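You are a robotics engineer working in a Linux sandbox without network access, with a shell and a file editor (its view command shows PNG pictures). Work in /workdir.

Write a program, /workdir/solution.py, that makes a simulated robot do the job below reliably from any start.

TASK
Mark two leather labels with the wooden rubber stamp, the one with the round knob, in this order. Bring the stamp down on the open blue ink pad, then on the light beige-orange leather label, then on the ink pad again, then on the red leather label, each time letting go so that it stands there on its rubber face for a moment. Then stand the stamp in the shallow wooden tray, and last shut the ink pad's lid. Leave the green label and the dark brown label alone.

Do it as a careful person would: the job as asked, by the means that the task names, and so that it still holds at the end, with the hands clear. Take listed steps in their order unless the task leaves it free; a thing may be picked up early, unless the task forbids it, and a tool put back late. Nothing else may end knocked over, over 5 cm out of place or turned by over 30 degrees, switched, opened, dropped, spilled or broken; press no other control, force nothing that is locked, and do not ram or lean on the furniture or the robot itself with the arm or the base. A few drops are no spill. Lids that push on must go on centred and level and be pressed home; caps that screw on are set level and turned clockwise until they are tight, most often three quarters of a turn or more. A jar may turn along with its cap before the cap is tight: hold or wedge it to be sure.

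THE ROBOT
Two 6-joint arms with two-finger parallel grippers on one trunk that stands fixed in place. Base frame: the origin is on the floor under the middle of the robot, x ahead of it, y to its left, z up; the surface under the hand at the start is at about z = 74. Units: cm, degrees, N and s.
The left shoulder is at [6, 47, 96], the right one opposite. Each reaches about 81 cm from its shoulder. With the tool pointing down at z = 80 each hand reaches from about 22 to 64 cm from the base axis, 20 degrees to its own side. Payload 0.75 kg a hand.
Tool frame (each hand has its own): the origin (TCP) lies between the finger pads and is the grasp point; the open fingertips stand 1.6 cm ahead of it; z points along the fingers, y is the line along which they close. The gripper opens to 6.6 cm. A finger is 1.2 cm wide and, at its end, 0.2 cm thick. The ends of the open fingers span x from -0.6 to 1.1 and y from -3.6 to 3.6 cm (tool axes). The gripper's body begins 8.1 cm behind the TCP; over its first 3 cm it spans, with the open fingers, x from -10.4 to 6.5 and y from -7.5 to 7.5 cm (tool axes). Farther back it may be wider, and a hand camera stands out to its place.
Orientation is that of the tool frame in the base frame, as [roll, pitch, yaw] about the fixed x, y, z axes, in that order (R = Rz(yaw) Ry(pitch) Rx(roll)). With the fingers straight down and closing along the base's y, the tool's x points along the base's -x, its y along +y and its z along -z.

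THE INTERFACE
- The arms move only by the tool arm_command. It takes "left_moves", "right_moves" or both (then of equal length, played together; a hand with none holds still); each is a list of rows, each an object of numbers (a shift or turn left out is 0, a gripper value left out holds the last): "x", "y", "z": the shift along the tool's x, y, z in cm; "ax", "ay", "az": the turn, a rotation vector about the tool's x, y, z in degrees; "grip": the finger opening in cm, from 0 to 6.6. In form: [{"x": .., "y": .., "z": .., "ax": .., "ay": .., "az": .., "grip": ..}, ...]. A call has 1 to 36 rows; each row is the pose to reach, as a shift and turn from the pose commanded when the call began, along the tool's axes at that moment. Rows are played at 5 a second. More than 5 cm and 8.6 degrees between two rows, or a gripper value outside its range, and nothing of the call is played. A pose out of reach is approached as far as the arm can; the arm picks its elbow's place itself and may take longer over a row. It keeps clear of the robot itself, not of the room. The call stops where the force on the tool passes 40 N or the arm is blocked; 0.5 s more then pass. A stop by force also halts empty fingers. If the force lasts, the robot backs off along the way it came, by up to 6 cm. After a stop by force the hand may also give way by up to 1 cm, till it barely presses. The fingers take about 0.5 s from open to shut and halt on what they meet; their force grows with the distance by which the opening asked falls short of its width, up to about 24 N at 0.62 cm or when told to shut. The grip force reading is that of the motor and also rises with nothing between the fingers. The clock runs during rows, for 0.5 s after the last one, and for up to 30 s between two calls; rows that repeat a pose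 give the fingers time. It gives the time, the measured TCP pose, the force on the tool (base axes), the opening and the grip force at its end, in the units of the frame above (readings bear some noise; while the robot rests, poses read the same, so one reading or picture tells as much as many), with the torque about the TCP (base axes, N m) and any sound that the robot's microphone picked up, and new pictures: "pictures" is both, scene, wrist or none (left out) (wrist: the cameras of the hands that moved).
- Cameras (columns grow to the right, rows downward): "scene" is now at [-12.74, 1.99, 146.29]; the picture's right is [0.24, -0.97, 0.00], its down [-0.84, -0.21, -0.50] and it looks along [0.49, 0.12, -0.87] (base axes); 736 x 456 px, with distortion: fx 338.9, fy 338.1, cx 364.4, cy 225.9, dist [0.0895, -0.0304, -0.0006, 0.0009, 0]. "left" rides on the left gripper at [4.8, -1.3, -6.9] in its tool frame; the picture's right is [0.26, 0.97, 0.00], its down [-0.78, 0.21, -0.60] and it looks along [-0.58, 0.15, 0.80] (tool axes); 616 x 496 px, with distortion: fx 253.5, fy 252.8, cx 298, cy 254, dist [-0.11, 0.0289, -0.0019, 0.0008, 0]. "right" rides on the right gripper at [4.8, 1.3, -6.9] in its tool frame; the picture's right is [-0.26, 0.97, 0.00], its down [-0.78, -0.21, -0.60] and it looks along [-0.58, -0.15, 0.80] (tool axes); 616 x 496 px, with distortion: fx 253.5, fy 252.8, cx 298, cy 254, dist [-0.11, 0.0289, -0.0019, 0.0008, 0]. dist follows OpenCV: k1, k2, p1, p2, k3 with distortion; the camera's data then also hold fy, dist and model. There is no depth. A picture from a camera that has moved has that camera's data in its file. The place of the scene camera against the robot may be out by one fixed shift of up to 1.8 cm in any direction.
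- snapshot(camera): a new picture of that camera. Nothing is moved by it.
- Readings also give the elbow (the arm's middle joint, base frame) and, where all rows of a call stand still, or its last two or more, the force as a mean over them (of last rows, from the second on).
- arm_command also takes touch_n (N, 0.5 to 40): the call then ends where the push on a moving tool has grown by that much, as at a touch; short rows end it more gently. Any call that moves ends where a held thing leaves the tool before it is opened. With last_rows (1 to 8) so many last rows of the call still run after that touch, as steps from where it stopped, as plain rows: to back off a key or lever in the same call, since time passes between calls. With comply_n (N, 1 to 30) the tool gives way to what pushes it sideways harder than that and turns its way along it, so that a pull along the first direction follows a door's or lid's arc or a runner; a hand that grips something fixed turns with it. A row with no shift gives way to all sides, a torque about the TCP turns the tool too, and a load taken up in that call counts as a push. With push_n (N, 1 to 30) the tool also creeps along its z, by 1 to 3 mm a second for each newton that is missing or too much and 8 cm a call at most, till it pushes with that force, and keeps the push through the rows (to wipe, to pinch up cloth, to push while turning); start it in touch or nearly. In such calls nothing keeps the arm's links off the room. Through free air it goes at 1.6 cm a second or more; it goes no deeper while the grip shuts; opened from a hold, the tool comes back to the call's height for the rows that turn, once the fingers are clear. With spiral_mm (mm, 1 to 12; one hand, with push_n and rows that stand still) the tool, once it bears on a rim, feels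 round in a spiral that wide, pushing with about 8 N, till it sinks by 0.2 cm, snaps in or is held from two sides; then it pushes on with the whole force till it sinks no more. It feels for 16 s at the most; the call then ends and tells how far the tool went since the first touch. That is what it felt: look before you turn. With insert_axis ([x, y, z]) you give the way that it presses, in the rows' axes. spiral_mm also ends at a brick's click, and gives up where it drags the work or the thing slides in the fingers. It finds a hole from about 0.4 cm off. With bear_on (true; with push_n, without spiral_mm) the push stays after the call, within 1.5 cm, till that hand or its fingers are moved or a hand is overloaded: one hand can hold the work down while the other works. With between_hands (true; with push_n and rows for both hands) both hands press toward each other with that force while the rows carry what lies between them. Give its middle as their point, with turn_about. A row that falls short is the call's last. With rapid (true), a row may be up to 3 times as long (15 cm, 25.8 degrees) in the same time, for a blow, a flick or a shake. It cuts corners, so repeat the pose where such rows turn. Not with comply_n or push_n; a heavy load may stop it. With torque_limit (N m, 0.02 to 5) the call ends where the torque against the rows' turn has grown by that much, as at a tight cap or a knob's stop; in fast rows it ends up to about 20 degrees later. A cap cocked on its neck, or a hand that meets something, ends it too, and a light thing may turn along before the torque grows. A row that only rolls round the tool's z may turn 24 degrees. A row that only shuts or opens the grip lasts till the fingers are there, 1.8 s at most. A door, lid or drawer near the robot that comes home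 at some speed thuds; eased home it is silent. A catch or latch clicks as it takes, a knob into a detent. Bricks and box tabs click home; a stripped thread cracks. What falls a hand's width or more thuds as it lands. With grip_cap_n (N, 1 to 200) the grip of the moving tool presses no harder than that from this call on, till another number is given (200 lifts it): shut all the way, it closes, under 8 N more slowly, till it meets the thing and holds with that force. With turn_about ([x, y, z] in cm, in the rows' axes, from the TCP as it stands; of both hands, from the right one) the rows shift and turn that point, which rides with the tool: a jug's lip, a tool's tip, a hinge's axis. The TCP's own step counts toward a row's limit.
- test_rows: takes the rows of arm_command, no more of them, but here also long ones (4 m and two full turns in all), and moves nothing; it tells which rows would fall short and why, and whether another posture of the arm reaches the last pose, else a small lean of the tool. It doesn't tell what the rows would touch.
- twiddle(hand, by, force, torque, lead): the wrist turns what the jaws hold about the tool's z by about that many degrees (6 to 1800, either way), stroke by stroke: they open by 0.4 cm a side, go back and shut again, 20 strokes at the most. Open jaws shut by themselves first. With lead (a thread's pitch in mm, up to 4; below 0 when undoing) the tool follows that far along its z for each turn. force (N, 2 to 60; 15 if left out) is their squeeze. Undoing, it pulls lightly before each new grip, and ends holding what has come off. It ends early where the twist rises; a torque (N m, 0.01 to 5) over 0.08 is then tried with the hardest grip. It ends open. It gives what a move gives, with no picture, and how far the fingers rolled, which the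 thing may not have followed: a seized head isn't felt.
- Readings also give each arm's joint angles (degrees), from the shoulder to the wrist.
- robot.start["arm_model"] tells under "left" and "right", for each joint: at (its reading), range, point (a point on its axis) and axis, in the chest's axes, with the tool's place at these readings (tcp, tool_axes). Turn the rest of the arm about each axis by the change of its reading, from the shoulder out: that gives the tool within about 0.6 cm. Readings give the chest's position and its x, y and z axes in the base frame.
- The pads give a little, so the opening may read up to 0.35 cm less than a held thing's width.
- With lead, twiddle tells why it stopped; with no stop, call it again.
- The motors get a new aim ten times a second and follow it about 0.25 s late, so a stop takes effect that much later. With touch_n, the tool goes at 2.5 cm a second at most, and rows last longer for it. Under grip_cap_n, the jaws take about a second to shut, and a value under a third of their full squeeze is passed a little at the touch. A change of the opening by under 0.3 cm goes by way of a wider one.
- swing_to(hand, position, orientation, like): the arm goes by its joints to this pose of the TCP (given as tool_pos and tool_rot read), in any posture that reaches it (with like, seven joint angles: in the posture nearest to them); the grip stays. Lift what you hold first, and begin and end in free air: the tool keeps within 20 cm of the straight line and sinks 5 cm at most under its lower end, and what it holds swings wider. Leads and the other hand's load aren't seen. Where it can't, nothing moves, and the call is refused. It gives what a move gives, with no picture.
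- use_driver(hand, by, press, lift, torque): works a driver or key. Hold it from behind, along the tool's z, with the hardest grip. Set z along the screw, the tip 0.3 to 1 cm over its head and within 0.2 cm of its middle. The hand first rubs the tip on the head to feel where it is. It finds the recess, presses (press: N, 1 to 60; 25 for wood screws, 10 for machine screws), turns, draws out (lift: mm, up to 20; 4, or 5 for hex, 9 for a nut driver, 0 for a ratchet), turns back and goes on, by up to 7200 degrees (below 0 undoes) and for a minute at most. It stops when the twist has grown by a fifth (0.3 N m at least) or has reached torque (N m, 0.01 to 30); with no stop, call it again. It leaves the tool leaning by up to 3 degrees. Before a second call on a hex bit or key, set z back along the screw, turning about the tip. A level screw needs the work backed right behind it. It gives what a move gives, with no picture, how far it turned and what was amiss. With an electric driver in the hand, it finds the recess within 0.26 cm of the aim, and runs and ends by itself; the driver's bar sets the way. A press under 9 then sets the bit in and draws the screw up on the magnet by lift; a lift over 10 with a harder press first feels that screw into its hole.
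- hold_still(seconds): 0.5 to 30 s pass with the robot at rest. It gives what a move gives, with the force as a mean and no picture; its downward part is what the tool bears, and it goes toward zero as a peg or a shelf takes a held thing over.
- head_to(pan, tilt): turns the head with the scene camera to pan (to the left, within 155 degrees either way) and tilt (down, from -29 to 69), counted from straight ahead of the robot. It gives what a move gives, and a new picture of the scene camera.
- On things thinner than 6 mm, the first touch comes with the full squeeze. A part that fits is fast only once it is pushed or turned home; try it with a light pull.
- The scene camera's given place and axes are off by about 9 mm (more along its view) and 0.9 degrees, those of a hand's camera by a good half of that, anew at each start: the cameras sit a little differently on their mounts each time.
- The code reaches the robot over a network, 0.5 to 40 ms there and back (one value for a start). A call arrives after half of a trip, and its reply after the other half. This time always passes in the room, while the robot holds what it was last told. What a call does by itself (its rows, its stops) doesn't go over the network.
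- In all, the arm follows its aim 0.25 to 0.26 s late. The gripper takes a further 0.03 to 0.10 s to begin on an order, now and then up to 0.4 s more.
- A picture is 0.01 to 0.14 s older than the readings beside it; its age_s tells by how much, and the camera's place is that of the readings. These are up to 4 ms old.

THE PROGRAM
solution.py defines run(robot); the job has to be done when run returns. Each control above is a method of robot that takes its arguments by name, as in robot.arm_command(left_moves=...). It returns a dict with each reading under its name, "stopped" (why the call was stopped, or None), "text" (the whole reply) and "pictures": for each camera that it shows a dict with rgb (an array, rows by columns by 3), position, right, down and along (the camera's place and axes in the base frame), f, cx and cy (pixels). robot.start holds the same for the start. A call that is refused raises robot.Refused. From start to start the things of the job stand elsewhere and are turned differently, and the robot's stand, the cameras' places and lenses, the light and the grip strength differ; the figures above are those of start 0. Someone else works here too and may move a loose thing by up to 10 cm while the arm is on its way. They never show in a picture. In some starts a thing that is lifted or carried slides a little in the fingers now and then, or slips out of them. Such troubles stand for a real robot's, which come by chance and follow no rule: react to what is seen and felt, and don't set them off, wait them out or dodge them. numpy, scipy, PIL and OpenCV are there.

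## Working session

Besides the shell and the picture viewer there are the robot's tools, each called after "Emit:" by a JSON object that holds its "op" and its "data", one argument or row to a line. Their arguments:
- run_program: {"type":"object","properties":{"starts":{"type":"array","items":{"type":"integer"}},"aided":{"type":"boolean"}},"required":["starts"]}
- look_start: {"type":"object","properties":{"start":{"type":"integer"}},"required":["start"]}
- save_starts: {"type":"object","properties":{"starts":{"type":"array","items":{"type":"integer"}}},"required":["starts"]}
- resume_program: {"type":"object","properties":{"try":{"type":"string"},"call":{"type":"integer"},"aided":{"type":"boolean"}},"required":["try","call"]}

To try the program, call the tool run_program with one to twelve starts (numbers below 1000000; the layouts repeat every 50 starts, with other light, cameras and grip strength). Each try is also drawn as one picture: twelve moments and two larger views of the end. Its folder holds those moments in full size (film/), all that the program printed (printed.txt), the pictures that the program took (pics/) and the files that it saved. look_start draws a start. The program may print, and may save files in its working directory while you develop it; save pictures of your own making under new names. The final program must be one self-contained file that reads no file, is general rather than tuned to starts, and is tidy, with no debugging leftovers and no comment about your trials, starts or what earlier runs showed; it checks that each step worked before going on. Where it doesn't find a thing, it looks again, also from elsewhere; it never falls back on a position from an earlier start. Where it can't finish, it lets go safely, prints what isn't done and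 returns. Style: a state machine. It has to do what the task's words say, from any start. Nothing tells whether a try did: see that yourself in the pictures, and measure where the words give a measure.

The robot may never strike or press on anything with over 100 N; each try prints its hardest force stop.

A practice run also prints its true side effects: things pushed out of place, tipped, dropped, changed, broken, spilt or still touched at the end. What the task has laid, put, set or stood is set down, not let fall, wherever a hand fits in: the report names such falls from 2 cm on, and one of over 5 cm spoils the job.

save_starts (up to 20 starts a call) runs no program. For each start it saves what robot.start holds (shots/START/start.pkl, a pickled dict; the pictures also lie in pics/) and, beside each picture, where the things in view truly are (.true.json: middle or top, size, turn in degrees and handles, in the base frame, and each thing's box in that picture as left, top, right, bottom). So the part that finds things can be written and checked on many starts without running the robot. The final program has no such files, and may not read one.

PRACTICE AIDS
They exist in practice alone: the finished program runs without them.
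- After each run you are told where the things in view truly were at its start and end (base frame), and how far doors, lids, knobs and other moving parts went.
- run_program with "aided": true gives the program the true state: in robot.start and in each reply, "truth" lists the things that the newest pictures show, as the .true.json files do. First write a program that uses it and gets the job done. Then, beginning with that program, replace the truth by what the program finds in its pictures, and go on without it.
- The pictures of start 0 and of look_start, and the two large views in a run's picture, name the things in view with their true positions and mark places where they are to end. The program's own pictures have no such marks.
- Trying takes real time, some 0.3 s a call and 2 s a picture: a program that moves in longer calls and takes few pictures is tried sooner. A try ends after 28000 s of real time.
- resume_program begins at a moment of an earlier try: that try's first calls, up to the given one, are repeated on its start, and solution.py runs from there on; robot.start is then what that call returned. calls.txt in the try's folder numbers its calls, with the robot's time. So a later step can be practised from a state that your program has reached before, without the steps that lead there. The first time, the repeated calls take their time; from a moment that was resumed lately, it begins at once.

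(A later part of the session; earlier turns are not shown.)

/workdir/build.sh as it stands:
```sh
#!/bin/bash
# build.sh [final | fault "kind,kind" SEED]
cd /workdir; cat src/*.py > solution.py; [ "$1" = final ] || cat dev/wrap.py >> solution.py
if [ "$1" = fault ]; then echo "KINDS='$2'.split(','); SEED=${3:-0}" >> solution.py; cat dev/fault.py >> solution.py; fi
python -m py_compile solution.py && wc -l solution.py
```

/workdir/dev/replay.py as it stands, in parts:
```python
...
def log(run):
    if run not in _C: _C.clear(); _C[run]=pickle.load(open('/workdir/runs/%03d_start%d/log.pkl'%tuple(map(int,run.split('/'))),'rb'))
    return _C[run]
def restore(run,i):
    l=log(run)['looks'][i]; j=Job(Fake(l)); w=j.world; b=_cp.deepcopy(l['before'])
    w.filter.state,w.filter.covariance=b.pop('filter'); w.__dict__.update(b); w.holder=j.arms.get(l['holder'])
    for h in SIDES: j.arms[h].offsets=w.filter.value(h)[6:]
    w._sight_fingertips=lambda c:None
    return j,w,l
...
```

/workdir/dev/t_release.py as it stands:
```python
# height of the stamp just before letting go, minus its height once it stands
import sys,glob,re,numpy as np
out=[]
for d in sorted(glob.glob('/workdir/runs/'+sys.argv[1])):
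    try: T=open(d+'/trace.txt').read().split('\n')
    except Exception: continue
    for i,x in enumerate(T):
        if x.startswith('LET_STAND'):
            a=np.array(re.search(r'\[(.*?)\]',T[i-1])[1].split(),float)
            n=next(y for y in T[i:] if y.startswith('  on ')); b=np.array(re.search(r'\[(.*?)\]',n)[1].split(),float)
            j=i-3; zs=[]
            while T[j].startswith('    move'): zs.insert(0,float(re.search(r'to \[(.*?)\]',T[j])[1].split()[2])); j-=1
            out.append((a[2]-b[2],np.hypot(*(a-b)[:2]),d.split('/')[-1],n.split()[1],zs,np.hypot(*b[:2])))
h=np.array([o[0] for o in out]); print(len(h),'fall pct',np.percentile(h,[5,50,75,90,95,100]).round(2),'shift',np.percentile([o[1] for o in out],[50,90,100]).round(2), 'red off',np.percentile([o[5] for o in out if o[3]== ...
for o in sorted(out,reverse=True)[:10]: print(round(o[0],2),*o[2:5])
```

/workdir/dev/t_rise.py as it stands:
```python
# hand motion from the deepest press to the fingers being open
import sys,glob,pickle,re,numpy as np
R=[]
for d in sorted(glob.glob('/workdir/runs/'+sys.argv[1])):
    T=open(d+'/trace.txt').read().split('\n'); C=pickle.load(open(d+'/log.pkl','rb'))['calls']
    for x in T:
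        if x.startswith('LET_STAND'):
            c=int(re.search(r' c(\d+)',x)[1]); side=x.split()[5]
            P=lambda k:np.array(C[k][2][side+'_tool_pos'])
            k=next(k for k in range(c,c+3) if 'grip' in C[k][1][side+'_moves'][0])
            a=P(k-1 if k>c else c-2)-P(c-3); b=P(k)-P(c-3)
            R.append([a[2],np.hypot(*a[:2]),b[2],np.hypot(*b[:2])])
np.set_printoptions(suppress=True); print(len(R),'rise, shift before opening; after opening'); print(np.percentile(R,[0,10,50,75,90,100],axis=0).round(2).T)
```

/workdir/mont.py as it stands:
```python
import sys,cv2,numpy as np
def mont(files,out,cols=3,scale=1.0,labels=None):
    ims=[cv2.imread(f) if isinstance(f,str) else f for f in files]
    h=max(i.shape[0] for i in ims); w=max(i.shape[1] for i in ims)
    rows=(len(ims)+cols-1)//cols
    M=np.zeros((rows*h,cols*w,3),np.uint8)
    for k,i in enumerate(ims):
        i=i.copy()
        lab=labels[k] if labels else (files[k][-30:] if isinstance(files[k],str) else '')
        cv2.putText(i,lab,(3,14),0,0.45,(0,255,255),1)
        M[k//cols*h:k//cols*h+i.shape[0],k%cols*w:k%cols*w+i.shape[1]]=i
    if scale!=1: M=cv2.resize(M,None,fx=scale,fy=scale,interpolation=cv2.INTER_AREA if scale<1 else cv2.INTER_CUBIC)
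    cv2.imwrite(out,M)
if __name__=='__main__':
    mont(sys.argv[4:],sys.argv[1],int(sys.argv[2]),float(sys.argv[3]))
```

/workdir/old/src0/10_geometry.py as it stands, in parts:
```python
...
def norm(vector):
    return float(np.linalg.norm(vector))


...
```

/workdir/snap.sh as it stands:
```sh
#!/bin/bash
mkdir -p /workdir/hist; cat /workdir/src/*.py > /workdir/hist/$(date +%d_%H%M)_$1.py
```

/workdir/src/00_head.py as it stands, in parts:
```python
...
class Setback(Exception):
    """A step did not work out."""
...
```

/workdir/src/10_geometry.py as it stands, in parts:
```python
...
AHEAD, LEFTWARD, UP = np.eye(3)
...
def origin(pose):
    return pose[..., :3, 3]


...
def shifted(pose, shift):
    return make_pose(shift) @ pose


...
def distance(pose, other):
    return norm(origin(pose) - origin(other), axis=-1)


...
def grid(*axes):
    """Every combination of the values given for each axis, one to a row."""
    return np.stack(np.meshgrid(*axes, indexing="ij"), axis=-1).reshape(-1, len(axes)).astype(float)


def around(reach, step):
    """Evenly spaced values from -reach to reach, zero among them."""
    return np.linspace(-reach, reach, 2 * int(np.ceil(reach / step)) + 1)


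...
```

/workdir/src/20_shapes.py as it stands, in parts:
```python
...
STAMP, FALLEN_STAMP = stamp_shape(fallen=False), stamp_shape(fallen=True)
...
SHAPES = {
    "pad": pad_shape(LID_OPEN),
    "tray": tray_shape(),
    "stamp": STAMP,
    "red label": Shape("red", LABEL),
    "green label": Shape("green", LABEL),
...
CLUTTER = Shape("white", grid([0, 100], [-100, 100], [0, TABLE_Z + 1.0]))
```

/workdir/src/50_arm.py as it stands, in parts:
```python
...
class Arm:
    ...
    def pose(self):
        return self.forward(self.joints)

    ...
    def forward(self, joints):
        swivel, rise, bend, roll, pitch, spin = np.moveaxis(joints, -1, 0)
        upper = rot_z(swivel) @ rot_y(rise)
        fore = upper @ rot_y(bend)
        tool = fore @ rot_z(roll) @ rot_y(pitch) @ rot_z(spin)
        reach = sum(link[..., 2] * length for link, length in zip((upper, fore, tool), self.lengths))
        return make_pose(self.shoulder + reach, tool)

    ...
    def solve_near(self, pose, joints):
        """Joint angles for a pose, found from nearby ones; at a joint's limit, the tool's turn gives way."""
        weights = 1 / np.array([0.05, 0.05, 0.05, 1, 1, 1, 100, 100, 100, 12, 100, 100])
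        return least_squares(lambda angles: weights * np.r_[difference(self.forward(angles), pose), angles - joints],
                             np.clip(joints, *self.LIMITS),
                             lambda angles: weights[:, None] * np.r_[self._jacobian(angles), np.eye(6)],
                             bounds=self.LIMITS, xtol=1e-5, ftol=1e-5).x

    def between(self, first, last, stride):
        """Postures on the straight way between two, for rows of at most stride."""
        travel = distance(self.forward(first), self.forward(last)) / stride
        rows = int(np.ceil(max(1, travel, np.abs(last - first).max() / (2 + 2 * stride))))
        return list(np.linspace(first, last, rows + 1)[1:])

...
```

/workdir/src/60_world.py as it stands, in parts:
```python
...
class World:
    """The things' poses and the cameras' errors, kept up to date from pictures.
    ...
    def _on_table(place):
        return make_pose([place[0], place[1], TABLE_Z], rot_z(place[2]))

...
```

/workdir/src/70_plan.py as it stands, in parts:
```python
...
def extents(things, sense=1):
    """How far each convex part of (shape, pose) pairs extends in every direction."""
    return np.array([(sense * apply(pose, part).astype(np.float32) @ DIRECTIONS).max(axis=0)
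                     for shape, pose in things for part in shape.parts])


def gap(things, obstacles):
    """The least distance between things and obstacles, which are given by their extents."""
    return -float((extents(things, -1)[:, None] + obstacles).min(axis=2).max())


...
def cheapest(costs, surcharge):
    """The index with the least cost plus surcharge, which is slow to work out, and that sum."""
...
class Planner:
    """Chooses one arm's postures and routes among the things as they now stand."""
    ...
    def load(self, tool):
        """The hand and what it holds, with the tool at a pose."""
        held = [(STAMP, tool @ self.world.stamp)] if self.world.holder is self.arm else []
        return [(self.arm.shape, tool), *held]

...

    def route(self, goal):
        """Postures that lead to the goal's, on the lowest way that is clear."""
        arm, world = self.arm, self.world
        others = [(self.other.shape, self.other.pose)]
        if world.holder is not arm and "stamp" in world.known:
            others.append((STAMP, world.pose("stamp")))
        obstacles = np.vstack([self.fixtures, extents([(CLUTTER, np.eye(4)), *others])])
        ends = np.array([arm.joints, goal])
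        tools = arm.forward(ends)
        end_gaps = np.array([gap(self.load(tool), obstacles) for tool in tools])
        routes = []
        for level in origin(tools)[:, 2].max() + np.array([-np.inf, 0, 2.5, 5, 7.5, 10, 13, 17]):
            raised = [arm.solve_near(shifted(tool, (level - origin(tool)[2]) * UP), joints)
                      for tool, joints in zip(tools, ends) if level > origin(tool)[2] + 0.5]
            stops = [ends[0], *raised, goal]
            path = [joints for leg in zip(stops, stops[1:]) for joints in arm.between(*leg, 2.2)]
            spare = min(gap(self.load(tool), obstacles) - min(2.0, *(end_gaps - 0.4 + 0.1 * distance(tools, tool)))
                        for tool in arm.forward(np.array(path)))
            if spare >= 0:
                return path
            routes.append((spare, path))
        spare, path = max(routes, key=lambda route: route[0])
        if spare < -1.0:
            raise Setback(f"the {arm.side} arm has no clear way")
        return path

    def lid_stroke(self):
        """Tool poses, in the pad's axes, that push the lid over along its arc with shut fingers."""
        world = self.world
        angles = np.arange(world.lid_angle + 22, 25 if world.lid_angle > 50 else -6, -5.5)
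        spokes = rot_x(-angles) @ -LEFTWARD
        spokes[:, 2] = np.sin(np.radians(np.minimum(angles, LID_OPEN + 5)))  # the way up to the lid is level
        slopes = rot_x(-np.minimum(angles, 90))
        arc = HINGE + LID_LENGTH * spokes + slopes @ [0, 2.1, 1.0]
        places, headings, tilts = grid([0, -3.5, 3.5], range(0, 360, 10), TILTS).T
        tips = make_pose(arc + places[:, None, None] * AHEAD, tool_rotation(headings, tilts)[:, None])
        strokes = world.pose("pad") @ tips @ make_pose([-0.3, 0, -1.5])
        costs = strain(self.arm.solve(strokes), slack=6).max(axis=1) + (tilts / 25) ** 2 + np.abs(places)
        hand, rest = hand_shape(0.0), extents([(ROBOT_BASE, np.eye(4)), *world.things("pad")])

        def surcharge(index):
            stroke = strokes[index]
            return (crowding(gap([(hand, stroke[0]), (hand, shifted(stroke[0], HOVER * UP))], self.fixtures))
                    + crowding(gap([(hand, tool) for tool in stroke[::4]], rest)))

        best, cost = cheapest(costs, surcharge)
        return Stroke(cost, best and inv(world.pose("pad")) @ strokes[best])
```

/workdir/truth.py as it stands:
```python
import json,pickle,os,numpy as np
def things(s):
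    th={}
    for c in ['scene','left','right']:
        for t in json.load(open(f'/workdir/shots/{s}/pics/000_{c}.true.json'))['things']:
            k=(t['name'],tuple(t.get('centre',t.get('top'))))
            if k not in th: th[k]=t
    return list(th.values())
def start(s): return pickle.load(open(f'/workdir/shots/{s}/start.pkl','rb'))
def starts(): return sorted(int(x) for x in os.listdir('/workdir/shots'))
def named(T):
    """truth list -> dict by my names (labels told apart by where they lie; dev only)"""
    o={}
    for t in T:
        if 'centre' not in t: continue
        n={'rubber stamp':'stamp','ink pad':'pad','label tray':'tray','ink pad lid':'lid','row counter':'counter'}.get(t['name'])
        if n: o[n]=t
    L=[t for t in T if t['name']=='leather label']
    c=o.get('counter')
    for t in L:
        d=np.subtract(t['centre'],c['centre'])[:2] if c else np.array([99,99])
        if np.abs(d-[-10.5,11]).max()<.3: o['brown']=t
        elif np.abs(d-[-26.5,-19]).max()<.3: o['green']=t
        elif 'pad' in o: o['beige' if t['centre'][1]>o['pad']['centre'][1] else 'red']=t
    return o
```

Emit:
{"op": "run_program", "data": {
  "starts": [202,71027,71023,500004,500012,500034]
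}}

```text
start 202: the program ran to its end; ended at 240 s after 188 calls; force stops 0; side effects: none; picture: runs/028_start202/film.png
truly, at the start (base frame, cm): rubber stamp middle [23.9, -19.7, 77.9], turned -91.0 degrees; ink pad middle [30.7, 3.0, 74.6], turned -86.0 degrees; leather label middle [35.1, 12.8, 74.2], turned 5.0 degrees; leather label middle [41.2, -16.9, 74.2], turned 17.0 degrees; label tray top [27.4, 30.0, 74.5], turned 89.0 degrees; ink pad lid middle [36.4, 3.4, 78.7], turned to 115.0 degrees (shut 0.0, open 115.0); row counter clear key middle [47.1, 20.3, 76.0], slid to -0.0 (shut 0.0, open 0.2); row counter plus key middle [47.1, 23.3, 76.0], slid to -0.0 (shut 0.0, open 0.2); row counter middle [49.0, 22.0, 74.9], turned -90.0 degrees; leather label middle [38.5, 33.0, 74.2], turned -90.0 degrees; label tray middle [27.4, 30.0, 74.7], turned 89.0 degrees; mobile phone middle [51.0, 9.5, 74.4], turned -73.0 degrees; crochet hook middle [66.0, 22.0, 82.4], turned 136.0 degrees; crochet hook middle [66.5, 25.5, 82.5], turned 9.0 degrees; care card middle [48.0, -5.0, 74.0], turned -103.0 degrees; pale yarn ball middle [54.0, 42.8, 78.0], turned -90.0 degrees
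truly, at the end (base frame, cm): rubber stamp middle [28.2, 29.9, 78.4], turned -76.0 degrees; ink pad middle [30.7, 3.0, 74.6], turned -86.0 degrees; leather label middle [35.0, 13.0, 74.2], turned 5.0 degrees; leather label middle [41.2, -16.9, 74.2], turned 17.0 degrees; label tray top [27.4, 30.0, 74.5], turned 89.0 degrees; ink pad lid middle [30.5, 3.0, 75.5], turned to -0.0 degrees (shut 0.0, open 115.0); leather label middle [38.5, 33.0, 74.2], turned -90.0 degrees; label tray middle [27.4, 30.0, 74.7], turned 89.0 degrees; pale yarn ball middle [54.0, 42.8, 78.0], turned -90.0 degrees; stitch chart middle [33.4, 63.2, 74.0], its own corners [[25.5, 70.5, 74.0], [25.6, 55.9, 74.0], [41.4, 56.0, 74.0], [41.3, 70.6, 74.0]], 100% lying open; bead bowl middle [53.0, -39.0, 76.6], turned -90.0 degrees; yarn scale tare button middle [48.8, -61.4, 75.9], slid to -0.0 (shut 0.0, open 0.2); mottled yarn ball middle [56.3, 51.6, 78.3], turned -90.0 degrees; row counter plus key middle [47.1, 23.3, 76.0], slid to -0.0 (shut 0.0, open 0.2); crochet hook middle [34.5, 72.7, 75.4], turned -8.0 degrees; yarn scale middle [58.0, -57.0, 74.9], turned -97.0 degrees
truly, parts that move: ink pad lid turns from 0 (shut) to 115 (open) degrees: 115 at the start, -0 to 115 on the way, -0 at the end; row counter clear key slides from 0 (shut) to 2 (open) mm: -0 at the start, -0 to -0 on the way, -0 at the end; row counter plus key slides from 0 (shut) to 2 (open) mm: -0 at the start, -0 to -0 on the way, -0 at the end; yarn scale tare button slides from 0 (shut) to 2 (open) mm: -0 at the start, -0 to -0 on the way, -0 at the end
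The stamp stood on the pad.
The stamp stood on the beige label.
The stamp stood on the pad.
The stamp stood on the red label.
The stamp stood in the tray.
The ink pad's lid is shut.
The job is done.
looks 54 calls 188 real 348

start 71027: the program ran to its end; ended at 225 s after 174 calls; force stops 0; side effects: none; picture: runs/028_start71027/film.png
truly, at the start (base frame, cm): rubber stamp middle [31.6, -18.9, 77.9], turned 164.0 degrees; ink pad middle [45.7, 2.2, 74.6], turned 84.0 degrees; leather label middle [48.7, 22.5, 74.2], turned 137.0 degrees; leather label middle [62.1, -13.7, 74.2], turned 175.0 degrees; label tray top [35.0, 24.4, 74.5], turned -55.0 degrees; ink pad lid middle [40.0, 2.8, 78.7], turned to 115.0 degrees (shut 0.0, open 115.0); leather label middle [31.0, 3.1, 74.2], turned -90.0 degrees; label tray middle [35.0, 24.4, 74.7], turned -55.0 degrees; care card middle [56.5, -4.9, 74.0], turned -103.0 degrees; row counter clear key middle [55.6, 20.4, 76.0], slid to -0.0 (shut 0.0, open 0.2); row counter plus key middle [55.6, 23.4, 76.0], slid to -0.0 (shut 0.0, open 0.2); leather label middle [47.0, 33.1, 74.2], turned -90.0 degrees; granny square middle [60.0, -28.0, 74.3], its own corners [[52.1, -25.0, 74.3], [57.0, -35.9, 74.3], [67.9, -31.0, 74.3], [63.0, -20.1, 74.3]], 100% lying open; row counter middle [57.5, 22.1, 74.9], turned -90.0 degrees; mobile phone middle [59.5, 9.6, 74.4], turned -73.0 degrees
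truly, at the end (base frame, cm): rubber stamp middle [35.1, 24.6, 78.4], turned 125.0 degrees; ink pad middle [45.7, 2.2, 74.6], turned 84.0 degrees; leather label middle [48.7, 22.5, 74.2], turned 137.0 degrees; leather label middle [62.1, -13.7, 74.2], turned 175.0 degrees; label tray top [35.0, 24.4, 74.5], turned -55.0 degrees; ink pad lid middle [46.0, 2.2, 75.5], turned to -0.0 degrees (shut 0.0, open 115.0); stitch chart middle [38.4, 58.2, 74.0], its own corners [[30.5, 65.5, 74.0], [30.6, 50.9, 74.0], [46.4, 51.0, 74.0], [46.3, 65.6, 74.0]], 100% lying open; leather label middle [47.0, 33.1, 74.2], turned -90.0 degrees; crochet hook middle [39.5, 67.7, 75.4], turned -8.0 degrees; label tray middle [35.0, 24.4, 74.7], turned -55.0 degrees; yarn ball middle [39.5, 72.0, 78.8], turned -90.0 degrees; bead bowl middle [58.0, -44.0, 76.6], turned -90.0 degrees; pale yarn ball middle [59.0, 37.8, 78.0], turned -90.0 degrees; mottled yarn ball middle [61.3, 46.6, 78.3], turned -90.0 degrees; stoneware plate middle [39.7, 72.1, 75.3], turned -90.0 degrees; yarn scale tare button middle [53.8, -66.4, 75.9], slid to -0.0 (shut 0.0, open 0.2)
truly, parts that move: ink pad lid turns from 0 (shut) to 115 (open) degrees: 115 at the start, -0 to 115 on the way, -0 at the end; row counter clear key slides from 0 (shut) to 2 (open) mm: -0 at the start, -0 to -0 on the way, -0 at the end; row counter plus key slides from 0 (shut) to 2 (open) mm: -0 at the start, -0 to -0 on the way, -0 at the end; yarn scale tare button slides from 0 (shut) to 2 (open) mm: -0 at the start, -0 to -0 on the way, -0 at the end; winder zero key slides from 0 (shut) to 2 (open) mm: -0 at the start, -0 to -0 on the way, -0 at the end; press ram slides from 0 (shut) to 50 (open) mm: -0 at the start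, -0 to -0 on the way, -0 at the end; winder crank turns from 0 (shut) to 360 (open) degrees: -0 at the start, -0 to -0 on the way, -0 at the end
The stamp stood on the pad.
The stamp stood on the beige label.
The stamp stood on the pad.
The stamp stood on the red label.
The stamp stood in the tray.
The ink pad's lid is shut.
The job is done.
looks 49 calls 174 real 316

start 71023: the program ran to its end; ended at 206 s after 169 calls; force stops 0; side effects: none; picture: runs/028_start71023/film.png
truly, at the start (base frame, cm): rubber stamp middle [33.1, -17.0, 77.9], turned -143.0 degrees; ink pad middle [37.3, 0.4, 74.6], turned -10.0 degrees; leather label middle [43.8, 15.1, 74.2], turned -176.0 degrees; leather label middle [44.9, -26.8, 74.2], turned -75.0 degrees; label tray top [30.6, 13.0, 74.5], turned -13.0 degrees; ink pad lid middle [38.3, 6.0, 78.7], turned to 115.0 degrees (shut 0.0, open 115.0); label tray middle [30.6, 13.0, 74.7], turned -13.0 degrees; row counter clear key middle [51.5, 15.3, 76.0], slid to -0.0 (shut 0.0, open 0.2); leather label middle [26.9, -2.0, 74.2], turned -90.0 degrees; row counter plus key middle [51.5, 18.3, 76.0], slid to -0.0 (shut 0.0, open 0.2); leather label middle [42.9, 28.0, 74.2], turned -90.0 degrees; row counter middle [53.4, 17.0, 74.9], turned -90.0 degrees; care card middle [52.4, -10.0, 74.0], turned -103.0 degrees; mobile phone middle [55.4, 4.5, 74.4], turned -73.0 degrees; granny square middle [60.0, -28.0, 74.3], its own corners [[52.1, -25.0, 74.3], [57.0, -35.9, 74.3], [67.9, -31.1, 74.3], [63.0, -20.1, 74.3]], 100% lying open; bead bowl middle [58.0, -44.0, 76.6], turned -90.0 degrees
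truly, at the end (base frame, cm): rubber stamp middle [30.5, 12.8, 78.4], turned 163.0 degrees; ink pad middle [37.3, 0.4, 74.6], turned -10.0 degrees; leather label middle [43.8, 15.1, 74.2], turned -176.0 degrees; leather label middle [44.8, -26.9, 74.2], turned -75.0 degrees; label tray top [30.6, 13.0, 74.5], turned -13.0 degrees; ink pad lid middle [37.3, 0.2, 75.5], turned to -0.0 degrees (shut 0.0, open 115.0); stitch chart middle [38.5, 58.2, 74.0], its own corners [[30.5, 65.5, 74.0], [30.6, 50.9, 74.0], [46.4, 51.0, 74.0], [46.3, 65.6, 74.0]], 100% lying open; leather label middle [42.9, 28.0, 74.2], turned -90.0 degrees; crochet hook middle [39.5, 67.7, 75.4], turned -8.0 degrees; yarn ball middle [39.5, 72.0, 78.8], turned -90.0 degrees; bead bowl middle [58.0, -44.0, 76.6], turned -90.0 degrees; pale yarn ball middle [59.0, 37.8, 78.0], turned -90.0 degrees; mottled yarn ball middle [61.4, 46.6, 78.3], turned -90.0 degrees; stoneware plate middle [39.7, 72.1, 75.3], turned -90.0 degrees; yarn scale tare button middle [53.8, -66.4, 75.9], slid to -0.0 (shut 0.0, open 0.2); row counter plus key middle [51.5, 18.3, 76.0], slid to -0.0 (shut 0.0, open 0.2)
truly, parts that move: ink pad lid turns from 0 (shut) to 115 (open) degrees: 115 at the start, -0 to 115 on the way, -0 at the end; row counter clear key slides from 0 (shut) to 2 (open) mm: -0 at the start, -0 to -0 on the way, -0 at the end; row counter plus key slides from 0 (shut) to 2 (open) mm: -0 at the start, -0 to -0 on the way, -0 at the end; yarn scale tare button slides from 0 (shut) to 2 (open) mm: -0 at the start, -0 to -0 on the way, -0 at the end
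The stamp stood on the pad.
The stamp stood on the beige label.
The stamp stood on the pad.
The stamp stood on the red label.
The stamp stood in the tray.
The ink pad's lid is shut.
The job is done.
looks 48 calls 169 real 305

start 500004: the program ran to its end; ended at 208 s after 161 calls; force stops 0; side effects: none; picture: runs/028_start500004/film.png
truly, at the start (base frame, cm): rubber stamp middle [29.9, -17.0, 77.9], turned -20.0 degrees; ink pad middle [32.4, 0.5, 74.6], turned -77.0 degrees; leather label middle [43.0, 19.0, 74.2], turned -90.0 degrees; leather label middle [44.9, -14.8, 74.2], turned 75.0 degrees; label tray top [32.7, 19.0, 74.5], turned -42.0 degrees; ink pad lid middle [38.0, 1.7, 78.7], turned to 115.0 degrees (shut 0.0, open 115.0); care card middle [51.5, -5.0, 74.0], turned -103.0 degrees; label tray middle [32.7, 19.0, 74.7], turned -42.0 degrees; leather label middle [26.0, 3.0, 74.2], turned -90.0 degrees; granny square middle [60.0, -23.0, 74.3], its own corners [[52.1, -20.0, 74.3], [57.0, -30.9, 74.3], [67.9, -26.1, 74.3], [63.0, -15.1, 74.3]], 100% lying open; row counter clear key middle [50.6, 20.3, 76.0], slid to -0.0 (shut 0.0, open 0.2); row counter plus key middle [50.6, 23.3, 76.0], slid to -0.0 (shut 0.0, open 0.2); row counter middle [52.5, 22.0, 74.9], turned -90.0 degrees; mobile phone middle [54.5, 9.5, 74.4], turned -73.0 degrees; leather label middle [42.0, 33.0, 74.2], turned -90.0 degrees; bead bowl middle [58.0, -39.0, 76.6], turned -90.0 degrees
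truly, at the end (base frame, cm): rubber stamp middle [32.4, 18.3, 78.4], turned -63.0 degrees; ink pad middle [32.4, 0.5, 74.6], turned -77.0 degrees; leather label middle [43.0, 18.9, 74.2], turned -90.0 degrees; leather label middle [44.9, -14.8, 74.2], turned 75.0 degrees; label tray top [32.7, 19.0, 74.5], turned -42.0 degrees; ink pad lid middle [32.2, 0.4, 75.5], turned to -0.0 degrees (shut 0.0, open 115.0); leather label middle [42.0, 33.0, 74.2], turned -90.0 degrees; stitch chart middle [38.5, 63.2, 74.0], its own corners [[30.5, 70.5, 74.0], [30.6, 55.9, 74.0], [46.4, 56.0, 74.0], [46.3, 70.6, 74.0]], 100% lying open; pale yarn ball middle [59.0, 42.8, 78.0], turned -90.0 degrees; bead bowl middle [58.0, -39.0, 76.6], turned -90.0 degrees; yarn scale tare button middle [53.8, -61.4, 75.9], slid to -0.0 (shut 0.0, open 0.2); mottled yarn ball middle [61.4, 51.6, 78.3], turned -90.0 degrees; crochet hook middle [39.5, 72.7, 75.4], turned -8.0 degrees; label tray middle [32.7, 19.0, 74.7], turned -42.0 degrees; row counter plus key middle [50.6, 23.3, 76.0], slid to -0.0 (shut 0.0, open 0.2); yarn ball middle [39.5, 77.0, 78.8], turned -90.0 degrees
truly, parts that move: ink pad lid turns from 0 (shut) to 115 (open) degrees: 115 at the start, -0 to 115 on the way, -0 at the end; row counter clear key slides from 0 (shut) to 2 (open) mm: -0 at the start, -0 to -0 on the way, -0 at the end; row counter plus key slides from 0 (shut) to 2 (open) mm: -0 at the start, -0 to -0 on the way, -0 at the end; yarn scale tare button slides from 0 (shut) to 2 (open) mm: -0 at the start, -0 to -0 on the way, -0 at the end
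The stamp stood on the pad.
The stamp stood on the beige label.
The stamp stood on the pad.
The stamp stood on the red label.
The stamp stood in the tray.
The ink pad's lid is shut.
The job is done.
looks 47 calls 161 real 300

start 500012: the program ran to its end; ended at 207 s after 164 calls; force stops 0; side effects: none; picture: runs/028_start500012/film.png
truly, at the start (base frame, cm): rubber stamp middle [29.5, -7.3, 77.9], turned -167.0 degrees; ink pad middle [35.4, 11.6, 74.6], turned 115.0 degrees; leather label middle [44.9, 33.6, 74.2], turned -80.0 degrees; leather label middle [54.3, -5.5, 74.2], turned 27.0 degrees; label tray top [32.5, 31.2, 74.5], turned -67.0 degrees; ink pad lid middle [30.3, 9.2, 78.7], turned to 115.0 degrees (shut 0.0, open 115.0); label tray middle [32.5, 31.2, 74.7], turned -67.0 degrees; leather label middle [26.0, 13.1, 74.2], turned -90.0 degrees; leather label middle [42.0, 43.1, 74.2], turned -90.0 degrees; row counter clear key middle [50.6, 30.4, 76.0], slid to -0.0 (shut 0.0, open 0.2); row counter plus key middle [50.6, 33.4, 76.0], slid to -0.0 (shut 0.0, open 0.2); row counter middle [52.5, 32.1, 74.9], turned -90.0 degrees; care card middle [51.5, 5.1, 74.0], turned -103.0 degrees; pale yarn ball middle [54.0, 47.8, 78.0], turned -90.0 degrees; mobile phone middle [54.5, 19.6, 74.4], turned -73.0 degrees; granny square middle [55.0, -18.0, 74.3], its own corners [[47.1, -15.0, 74.3], [52.0, -25.9, 74.3], [62.9, -21.0, 74.3], [58.0, -10.1, 74.3]], 100% lying open
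truly, at the end (base frame, cm): rubber stamp middle [32.3, 31.0, 78.4], turned -142.0 degrees; ink pad middle [35.4, 11.6, 74.6], turned 115.0 degrees; leather label middle [44.9, 33.6, 74.2], turned -80.0 degrees; leather label middle [54.4, -5.4, 74.2], turned 27.0 degrees; label tray top [32.5, 31.2, 74.5], turned -67.0 degrees; ink pad lid middle [35.6, 11.7, 75.5], turned to -0.0 degrees (shut 0.0, open 115.0); leather label middle [42.0, 43.1, 74.2], turned -90.0 degrees; label tray middle [32.5, 31.2, 74.7], turned -67.0 degrees; pale yarn ball middle [54.0, 47.8, 78.0], turned -90.0 degrees; yarn scale tare button middle [48.8, -56.4, 75.9], slid to -0.0 (shut 0.0, open 0.2); row counter plus key middle [50.6, 33.4, 76.0], slid to -0.0 (shut 0.0, open 0.2); bead bowl middle [53.0, -34.0, 76.6], turned -90.0 degrees; stitch chart middle [33.4, 68.2, 74.0], its own corners [[25.5, 75.5, 74.0], [25.6, 60.9, 74.0], [41.4, 61.0, 74.0], [41.3, 75.6, 74.0]], 100% lying open; mottled yarn ball middle [56.3, 56.6, 78.3], turned -90.0 degrees; row counter middle [52.5, 32.1, 74.9], turned -90.0 degrees; yarn scale middle [58.0, -52.0, 74.9], turned -97.0 degrees
truly, parts that move: ink pad lid turns from 0 (shut) to 115 (open) degrees: 115 at the start, -0 to 115 on the way, -0 at the end; row counter clear key slides from 0 (shut) to 2 (open) mm: -0 at the start, -0 to -0 on the way, -0 at the end; row counter plus key slides from 0 (shut) to 2 (open) mm: -0 at the start, -0 to -0 on the way, -0 at the end; yarn scale tare button slides from 0 (shut) to 2 (open) mm: -0 at the start, -0 to -0 on the way, -0 at the end; winder zero key slides from 0 (shut) to 2 (open) mm: -0 at the start, -0 to -0 on the way, -0 at the end; press ram slides from 0 (shut) to 50 (open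) mm: -0 at the start, -0 to -0 on the way, -0 at the end; winder crank turns from 0 (shut) to 360 (open) degrees: -0 at the start, -0 to -0 on the way, -0 at the end
The stamp stood on the pad.
The stamp stood on the beige label.
The stamp stood on the pad.
The stamp stood on the red label.
The stamp stood in the tray.
The ink pad's lid is shut.
The job is done.
looks 47 calls 164 real 294

start 500034: the program ran to its end; ended at 246 s after 185 calls; force stops 0; side effects: none; picture: runs/028_start500034/film.png
truly, at the start (base frame, cm): rubber stamp middle [34.3, -5.0, 77.9], turned -112.0 degrees; ink pad middle [39.4, 8.8, 74.6], turned -43.0 degrees; leather label middle [46.4, 18.6, 74.2], turned 18.0 degrees; leather label middle [59.4, -12.2, 74.2], turned -15.0 degrees; label tray top [29.8, 28.0, 74.5], turned -63.0 degrees; ink pad lid middle [43.3, 13.0, 78.7], turned to 115.0 degrees (shut 0.0, open 115.0); label tray middle [29.8, 28.0, 74.7], turned -63.0 degrees; leather label middle [31.0, 5.8, 74.2], turned -90.0 degrees; row counter clear key middle [55.6, 23.1, 76.0], slid to -0.0 (shut 0.0, open 0.2); row counter plus key middle [55.6, 26.1, 76.0], slid to -0.0 (shut 0.0, open 0.2); leather label middle [47.0, 35.8, 74.2], turned -90.0 degrees; row counter middle [57.5, 24.8, 74.9], turned -90.0 degrees; mobile phone middle [59.5, 12.3, 74.4], turned -73.0 degrees; pale yarn ball middle [59.0, 42.8, 78.0], turned -90.0 degrees; care card middle [56.5, -2.2, 74.0], turned -103.0 degrees; crochet hook middle [74.5, 24.8, 82.4], turned 136.0 degrees
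truly, at the end (base frame, cm): rubber stamp middle [29.0, 27.6, 78.4], turned 102.0 degrees; ink pad middle [39.4, 8.8, 74.6], turned -43.0 degrees; leather label middle [46.3, 18.7, 74.2], turned 18.0 degrees; leather label middle [59.4, -12.2, 74.2], turned -15.0 degrees; label tray top [29.8, 28.0, 74.5], turned -63.0 degrees; ink pad lid middle [39.3, 8.6, 75.5], turned to -0.0 degrees (shut 0.0, open 115.0); leather label middle [47.0, 35.8, 74.2], turned -90.0 degrees; label tray middle [29.8, 28.0, 74.7], turned -63.0 degrees; stitch chart middle [38.5, 63.2, 74.0], its own corners [[30.5, 70.5, 74.0], [30.6, 55.9, 74.0], [46.4, 56.0, 74.0], [46.3, 70.6, 74.0]], 100% lying open; pale yarn ball middle [59.0, 42.8, 78.0], turned -90.0 degrees; bead bowl middle [58.0, -39.0, 76.6], turned -90.0 degrees; yarn scale tare button middle [53.8, -61.4, 75.9], slid to -0.0 (shut 0.0, open 0.2); mottled yarn ball middle [61.4, 51.6, 78.3], turned -90.0 degrees; crochet hook middle [39.5, 72.7, 75.4], turned -8.0 degrees; yarn ball middle [39.5, 77.0, 78.8], turned -90.0 degrees; row counter plus key middle [55.6, 26.1, 76.0], slid to -0.0 (shut 0.0, open 0.2)
truly, parts that move: ink pad lid turns from 0 (shut) to 115 (open) degrees: 115 at the start, -0 to 115 on the way, -0 at the end; row counter clear key slides from 0 (shut) to 2 (open) mm: -0 at the start, -0 to -0 on the way, -0 at the end; row counter plus key slides from 0 (shut) to 2 (open) mm: -0 at the start, -0 to -0 on the way, -0 at the end; yarn scale tare button slides from 0 (shut) to 2 (open) mm: -0 at the start, -0 to -0 on the way, -0 at the end; press ram slides from 0 (shut) to 50 (open) mm: -0 at the start, -0 to -0 on the way, -0 at the end
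The stamp stood on the pad.
The stamp stood on the beige label.
CARRY: the left arm has no clear way
The stamp stood on the pad.
The stamp stood on the red label.
The stamp stood in the tray.
The ink pad's lid is shut.
The job is done.
looks 52 calls 185 real 354
```

```bash
cd /workdir && python sm.py 28; python dev/t_rise.py '028*'; python dev/t_release.py '028*' | head -4; grep -n -B12 -A14 "no clear" runs/028_start500034/trace.txt | cut -c1-200
```

```text
202 | p 0.2 y-0, b 0.4 y0, p 0.4 y0, r 0.1 y0, t 0.8 y16 | HO 
71023 | p 0.2 y0, b 0.2 y-0, p 0.4 y-0, r 0.3 y-0, t 0.2 y-4  
71027 | p 0.2 y1, b 0.1 y0, p 0.1 y2, r 0.1 y0, t 0.2 y0 | HO 
500004 | p 0.3 y0, b 0.5 y0, p 0.2 y0, r 0.1 y0, t 0.8 y-21  
500012 | p 0.3 y0, b 0.3 y-0, p 0.2 y0, r 0.0 y-0, t 0.2 y-75  
500034 | p 0.3 y1, b 0.2 y1, p 0.4 y0, r 0.1 y0, t 0.9 y-15 | HO   155 left hand out of reach, approached as far as the arm can: row 
30 rise, shift before opening; after opening
[[-0.05 -0.01  0.02  0.03  0.04  0.05]
 [ 0.01  0.04  0.12  0.15  0.21  0.34]
 [-0.19 -0.11 -0.01  0.02  0.03  0.06]
 [ 0.06  0.1   0.19  0.24  0.33  0.41]]
30 fall pct [-0.06  0.03  0.08  0.15  0.2   0.22] shift [0.05 0.08 0.17] red off [0.07 0.24 0.34]
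0.22 028_start71023 beige []
0.21 028_start500034 beige []
0.18 028_start202 red []
67-  on beige label True [-0.15  0.07  0.06] yaw 1 lean 0.2
68-SURVEY step 2 c66 t75.1 left q [-35.  45.  66.  -0.  70. -69.] w 5.0
69-APPROACH step 2 c66 t75.1 left q [-35.  45.  66.  -0.  70. -69.] w 5.0
70-    move c67 left n1 to [46.5 18.6 86.6] miss [ 0.08  0.01 -0.09] 0.3 dq [ 0.   0.3 -0.3  0.1  0.2 -0.2] F [17.3, -12.3, -2.9]
71-  look 20 c68 left tr5/100 ro7/97 tr5/100 st10/100 err [ 0.   0.2 -0.2 -0.3 -0.3 -3. ] knob [0.11 0.04 6.37] lean 0.2 z 74.10
72-GRASP step 2 c68 t77.1 left q [-35.  45.  67.   0.  69. -75.] w 5.0
73-    move c69 left n7 to [46.2 18.7 80.2] miss [-0.19  0.07  0.01] 0.3 dq [ 0.  -0.2  0.4 -0.2 -0.   0.2] F [2.9, -2.1, 4.4]
74-    move c70 left n1 to [46.5 18.6 80.3] miss [ 0.04 -0.06  0.09] 0.1 dq [ 0.  -0.  -0.2 -0.1  0.1  0.1] F [-14.8, 10.6, 1.1]
75-  look 21 c71 left ro7/80 st9/100 ro7/80 err [ 0.1  0.1 -0.2 -0.3 -0.4 -3. ] knob [ 0.02  0.05 -0.  ] lean 0.1 z 74.22
76-    move c74 left n4 to [46.6 18.4 84. ] miss [ 0.04 -0.    0.1 ] 0.1 dq [ 0.  -0.  -0.2  0.   0.3 -0.1] F [-1.7, 1.3, -8.3]
77-  look 22 c75 left tr4/100 ro3/91 tr4/100 st7/100 err [ 0.1  0.1 -0.2 -0.4 -0.4 -3. ] knob [0.   0.02 0.04] lean 0.1 z 77.88
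78-CARRY step 2 c75 t84.0 left q [-35.  47.  68.  -0.  65. -74.] w 2.79
79:  SETBACK the left arm has no clear way
80-RECOVER step 2 c75 t84.0 left q [-35.  47.  68.  -0.  65. -74.] w 2.79
81-    move c77 left n2 to [46.6 18.4 85.7] miss [-0.04  0.01 -0.02] 0.2 dq [-0.   0.1 -0.1 -0.   0.2  0. ] F [-2.1, 0.7, -8.8]
82-  look 23 c78 left pa3/100 tr5/100 be3/100 pa3/100 tr5/100 st6/98 be3/100 err [ 0.1  0.1 -0.1 -0.4 -0.4 -3. ] knob [-0.02 -0.    0.07] lean 0.0 z 79.50
83-SURVEY step 2 c78 t86.9 left q [-35.  46.  67.  -0.  67. -74.] w 2.79
84-CARRY step 2 c78 t86.9 left q [-35.  46.  67.  -0.  67. -74.] w 2.79
85-    move c79 left n14 to [39.6  8.8 85.3] miss [-0.02  0.05 -0.19] 0.1 dq [ 0.   0.   0.3 -0.1 -0.4  0. ] F [3.1, -3.0, 4.5]
86-  look 24 c80 left pa6/97 gr5/100 br4/100 ro4/75 pa6/97 st5/94 gr5/100 br4/100 ro4/75 err [ 0.1  0.1 -0.1 -0.4 -0.3 -3. ] knob [-0.03 -0.    0.04] lean 2.3 z 79.14
87-SET_DOWN step 2 c80 t92.6 left q [-49.  49.  63.  -0.  68. -27.] w 2.79
88-    move c81 left n1 to [39.6  8.8 84.3] miss [-0.01  0.02 -0.18] 0.3 dq [-0.1  0.1  0.1  0.3 -0.2 -0.1] F [2.8, -4.7, 4.7]
89-    move c82 left n2 to [39.7  8.8 82.7] miss [0.1  0.05 0.05] 0.3 dq [ 0.2  0.2 -0.4 -0.2  0.5  0.2] F [2.7, -4.6, 4.7]
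90-  look 25 c83 left pa6/93 gr4/100 ro3/58 st6/100 gr4/100 ro3/58 err [ 0.1  0.1 -0.1 -0.4 -0.4 -3. ] knob [-0.03  0.01  0.03] lean 2.5 z 76.57
91-    move c84 left n1 to [39.7  8.8 82.2] miss [ 0.1   0.12 -0.06] 0.2 dq [ 0.1  0.   0.   0.2 -0.   0. ] F [0.0, 1.0, 3.7]
92-    move c85 left n2 to [39.4  8.6 81.7] miss [-0.18 -0.11 -0.  ] 0.2 dq [-0.2 -0.1  0.2 -0.2 -0.1 -0.2] F [3.6, -4.9, 5.1]
93-    lower dz [ 0.   -0.27 -0.3  -0.31 -0.28] Fz [5.1, 5.0, 11.9, 14.1, 2.7] end [-0.25 -0.12 -0.03]
```

```bash
cd /workdir && ./snap.sh easeoff; ls dev; cat dev/load.py; cat > dev/t_column.py <<'E'
exec(open('/workdir/dev/load.py').read())
import json,glob
R=[]
for s in range(38):
    T=[]
    for f in glob.glob(f'/workdir/shots/{s}/pics/*.true.json'): T+=json.load(open(f))['things']
    g=lambda n:sorted({(*t['centre'][:2],t['yaw']) for t in T if t['name']==n and 'centre' in t})
    pad=World._on_table(g('ink pad')[0]); ob=extents([(SHAPES['pad'],pad)])
    for n in ('leather label','rubber stamp'):
      for p in g(n):
        if p[2]==-90 and n[0]=='l': continue
        P=World._on_table(p); gs=[gap([(STAMP,shifted(P,h*UP))],ob) for h in np.arange(0.3,12,1)]
        R.append((round(min(gs),1),round(gs[3],1),s,n,origin(inv(pad)@P)[:2].round(1)))
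for r in sorted(R,key=lambda r:r[0])[:10]: print(r)
E
python dev/t_column.py; cat dev/t_moved.py | head -5; python dev/t_moved.py 2>&1 | tail -30
```

```text
arm1.py
base0.py
c_seek.py
ed.py
errmodel.py
fault.py
jointba.py
kin0.py
load.py
mkplaces.py
par.json
places.pkl
replay.py
rerun.py
s_false2.py
sg_10_0.pkl
sg_10_27.pkl
sg_10_33.pkl
sg_8_13.pkl
sg_9_1.pkl
sg_9_3.pkl
sg_9_4.pkl
shapeba.py
shapefit.py
shapes_par.py
sightings.py
stampba.py
stampviews.py
t_blk.py
t_counter.py
t_crop.py
t_dev.py
t_drift.py
t_edge.py
t_false.py
t_false2.py
t_feas.py
t_first.py
t_gap.py
t_heldlean.py
t_lidmap.py
t_lidpush.py
t_lying.py
t_mark.py
t_moved.py
t_near.py
t_path.py
t_plan.py
t_regrasp.py
t_relax.py
t_release.py
t_rise.py
t_same.py
t_seek.py
t_sing.py
t_tray.py
t_tray2.py
t_tray3.py
t_tray4.py
t_true.py
t_world.py
wrap.py
import sys,pickle,json,os,glob,time
sys.path.insert(0,'/workdir')
for _f in sorted(glob.glob('/workdir/src/*.py')): exec(compile(open(_f).read(),_f,'exec'))
import truth
from mont import mont
np.set_printoptions(precision=2,suppress=True,linewidth=200)
def tpose(t): return make_pose([*t['centre'][:2],t['foot_top_z'][0]],rot_z(t['yaw']))
def tnamed(T): return {(k+' label' if k in('red','green','brown','beige') else k):v for k,v in truth.named(T).items()}
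def draw(v,items,Z=2):
    I=cv2.resize(np.clip(v.image[...,::-1]*220,0,255).astype(np.uint8),None,fx=Z,fy=Z,interpolation=cv2.INTER_CUBIC)
    for sh,p in items:
        for q in v.outline(sh,p,200)[1]:
            if np.abs(q).max()<5000: cv2.circle(I,tuple(((q+.5)*Z).astype(int)),0,(0,255,0),-1)
    return I
(-0.1, 2.9, 16, 'leather label', array([-0.9, -6.7]))
(0.4, 0.4, 26, 'rubber stamp', array([-7.9,  7.4]))
(0.7, 1.7, 10, 'leather label', array([-6.2, 11. ]))
(0.8, 0.8, 5, 'rubber stamp', array([9.5, 5.7]))
(1.0, 2.4, 34, 'leather label', array([-1.6, 11.9]))
(1.3, 3.2, 30, 'leather label', array([ 6.1, -7.9]))
(1.4, 3.3, 32, 'leather label', array([-7.1, -7.6]))
(1.6, 3.0, 16, 'rubber stamp', array([-1.8, 12.6]))
(2.1, 3.6, 31, 'leather label', array([-1.2, -8.9]))
(2.1, 3.6, 35, 'rubber stamp', array([-11. ,   1.4]))
import pickle,sys,glob,numpy as np
for d in sorted(glob.glob('/workdir/runs/'+sys.argv[1])):
    try: G=pickle.load(open(d+'/log.pkl','rb'))
    except Exception: continue
    last={}
Traceback (most recent call last):
  File "/workdir/dev/t_moved.py", line 2, in <module>
    for d in sorted(glob.glob('/workdir/runs/'+sys.argv[1])):
                                               ~~~~~~~~^^^
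IndexError: list index out of range
```

```bash
cd /workdir && cat > e1.py <<'E'
from dev.ed import *
cut('70','''    def route(self, goal):''','''    def lid_stroke(self):''','''    def _way_up(self, tool):
        """The direction in which a hand rises: straight up, or aslant where something overhangs it."""
        ways = grid(around(0.4, 0.4), around(0.4, 0.4), [1])

        def surcharge(index):
            loads = [thing for rise in (2, 4, 6, 8) for thing in self.load(shifted(tool, rise * ways[index]))]
            return max(2.0 - gap(loads, self.fixtures), 0)

        best, _ = cheapest(norm(ways[:, :2], axis=1), surcharge)
        return ways[best]

    def route(self, goal):
        """Postures that lead to the goal's, on the lowest way that is clear, else on the least tight."""
        arm, world = self.arm, self.world
        others = [(self.other.shape, self.other.pose)]
        if world.holder is not arm and "stamp" in world.known:
            others.append((STAMP, world.pose("stamp")))
        obstacles = np.vstack([self.fixtures, extents([(CLUTTER, np.eye(4)), *others])])
        ends = np.array([arm.joints, goal])
        tools = arm.forward(ends)
        ways = [self._way_up(tool) for tool in tools]
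        end_gaps = np.array([gap(self.load(tool), obstacles) for tool in tools])
        tight = []
        for level in origin(tools)[:, 2].max() + np.array([-np.inf, 0, 2.5, 5, 7.5, 10, 13, 17]):
            raised = [arm.solve_near(shifted(tool, (level - origin(tool)[2]) * way), joints)
                      for tool, way, joints in zip(tools, ways, ends) if level > origin(tool)[2] + 0.5]
            stops = [ends[0], *raised, goal]
            path = [joints for leg in zip(stops, stops[1:]) for joints in arm.between(*leg, 2.2)]
            passed = arm.forward(np.array(path))
            gaps = np.array([gap(self.load(tool), obstacles) for tool in passed])
            spare = np.min(gaps - [min(2.0, *(end_gaps - 0.4 + 0.1 * distance(tools, tool))) for tool in passed])
            if spare >= 0:
                return path
            if gaps.min() > min(0.4, *(end_gaps - 1.0)):
                tight.append((spare, path))
        if not tight:
            raise Setback(f"the {arm.side} arm has no clear way")
        return max(tight, key=lambda pair: pair[0])[1]

''')
E
python e1.py && rm e1.py && ./build.sh && cat dev/t_path.py dev/t_plan.py | head -90
```

```text
1720 solution.py
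# t_path.py run a b : commanded rows of calls a..b as joints
exec(open('/workdir/dev/replay.py').read())
run=sys.argv[1]; a,b=map(int,sys.argv[2:4]); C=log(run)['calls']; j,w,l=restore(run,0)
cmd={s:j.arms[s].reading for s in SIDES}
for n,(c,k,r) in enumerate(C[:b],1):
    j.link.readings={**j.link.readings,**r}
    for s in SIDES:
        if s+'_moves' in k:
            arm=j.arms[s]; arm.offsets=np.zeros(6); P=[cmd[s]@nudged(np.eye(4),np.array([x[q] for q in ('x','y','z','ax','ay','az')])) for x in k[s+'_moves']]
            cmd[s]=arm.reading if r['stopped'] or 'out of reach' in r['text'] else P[-1]
            if n>=a:
                print('call',n,s,'t',r['time_s'])
                for p in P: print('    ',origin(p).round(1),arm.solve(p).round(0))
                print('  ->',origin(arm.reading),arm.joints.round(0),r[s+'_force'],arm.opening,[x for x in r['text'].split('\n') if 'reach' in x or 'heard' in x or 'longer' in x])
exec(open('/workdir/dev/load.py').read())
P=pickle.load(open('dev/places.pkl','rb'))
def setup(s):
    j=Job(type('R',(),dict(start=P[s]['start']))); w=j.world
    for k,p in P[s]['poses'].items():
        if k=='stamp': w.stamp=p
        else: w.filter.reset(k,[*origin(p)[:2],bearing(p[:,0])],[.1,.1,1])
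        w.known.add(k)
    return j,w
if __name__=='__main__':
  for s in map(int,sys.argv[1:]) if sys.argv[1:] else P:
    j,w=setup(s); line=f'{s:2d}'; t0=time.time()
    for st in STEPS:
        j.arm,p=j._best_arm(lambda p:p.transfer(st)); g=p.grasp
        if g is None:
            line+=f' | {st[:3]} NONE            '; w.stamp=w.pose(st)@make_pose(STATIONS[st].seat); continue
        w.holder=j.arm; w.stamp=inv(g)
        if p.seat is None:
            m=j.planner.meeting(st); A=j.arm; j.arm=j.planner.other
            if m.seat is None: line+=' | NO MEETING'; break
            line+=f' | HO t{lean(-g[:3,2]):.0f} h{bearing(g[:,2]):.0f} c{m.cost:.0f} {origin(m.seat).round()} l{lean(m.seat[:3,2]):.0f} gap{gap([(hand_shape(AJAR),g)],extents([(hand_shape(AJAR),m.grasp)])):.1f} {A.solve(m.seat@g)[3:].round()} {j.arm.solve(m.seat@m.grasp)[3:].round()}'
            g=m.grasp; w.holder=j.arm; w.stamp=inv(g)
        seat=j.planner.delivery(st,g[None],slack=7).seat; w.holder=None; w.stamp=w.pose(st)@seat
        line+=f' | {st[:3]} {j.arm.side[0]} t{lean(-g[:3,2]):2.0f} a{wrap(bearing(seat[:,0]),180):3.0f} o{norm(origin(seat)[:2]):.0f} c{p.cost:2.0f}' if p.cost>3 else f' | {j.arm.side[0]}'
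    j.arm,sk=j._best_arm(Planner.lid_stroke); sk=sk.tools
    line+=' | lid '+('NONE' if sk is None else f'{j.arm.side[0]} t{lean(-sk[0][:3,2]):.0f} x{sk[0][0,3]:.0f}')
    print(line,f'{time.time()-t0:.0f}s',flush=True)
```

```bash
cd /workdir && cat > dev/t_route.py <<'E'
exec(open('/workdir/dev/replay.py').read())
new=Planner._way_up
for run in sys.argv[1:]:
    L=log(run)['looks']; T=0;n=0
    for i in range(4,len(L)-1):
        cam=L[i+1]['camera']
        if cam=='scene': continue
        j,w,l=restore(run,i+1); arm=j.arms[cam]; goal=arm.joints
        j.link.readings={**j.link.readings,**{k:v for k,v in L[i]['readings'].items() if k.startswith(cam) and 'gripper' not in k}}
        if distance(arm.pose,arm.forward(goal))<7.5: continue
        p=Planner(w,arm); ways=[new(p,t)[:2] for t in (arm.pose,arm.forward(goal))]
        if not np.any(ways): continue
        out=[]
        for f in (lambda s,t:UP,new):
            Planner._way_up=f; t0=time.time()
            try: path=p.route(goal); out.append(f'n{len(path)} gap {min(gap(p.load(t),p.fixtures) for t in arm.forward(np.array(path))):.1f} {time.time()-t0:.1f}s')
            except Setback as e: out.append('none')
        print(run,i,cam,bool(w.holder),*ways,out,flush=True)
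E
export OMP_NUM_THREADS=1 OPENBLAS_NUM_THREADS=1; python dev/t_route.py 28/500034 27/210 27/205 24/5266 25/71026 25/71030 25/71032 28/202 28/71027 28/71023
```

```text
28/500034 23 left True [0.4 0.4] [0. 0.] ['n14 gap 0.8 0.2s', 'n13 gap 1.7 0.0s']
27/210 36 left True [-0.4 -0.4] [0. 0.] ['n32 gap 0.7 0.1s', 'n26 gap 1.6 0.1s']
27/205 7 right True [-0.4  0. ] [0. 0.] ['n12 gap 0.8 0.1s', 'n10 gap 1.5 0.0s']
24/5266 6 left True [ 0.  -0.4] [0. 0.] ['n28 gap 2.2 0.1s', 'n17 gap 2.9 0.1s']
25/71026 6 right True [ 0.  -0.4] [0. 0.] ['n19 gap 0.3 0.1s', 'n19 gap 0.9 0.1s']
```

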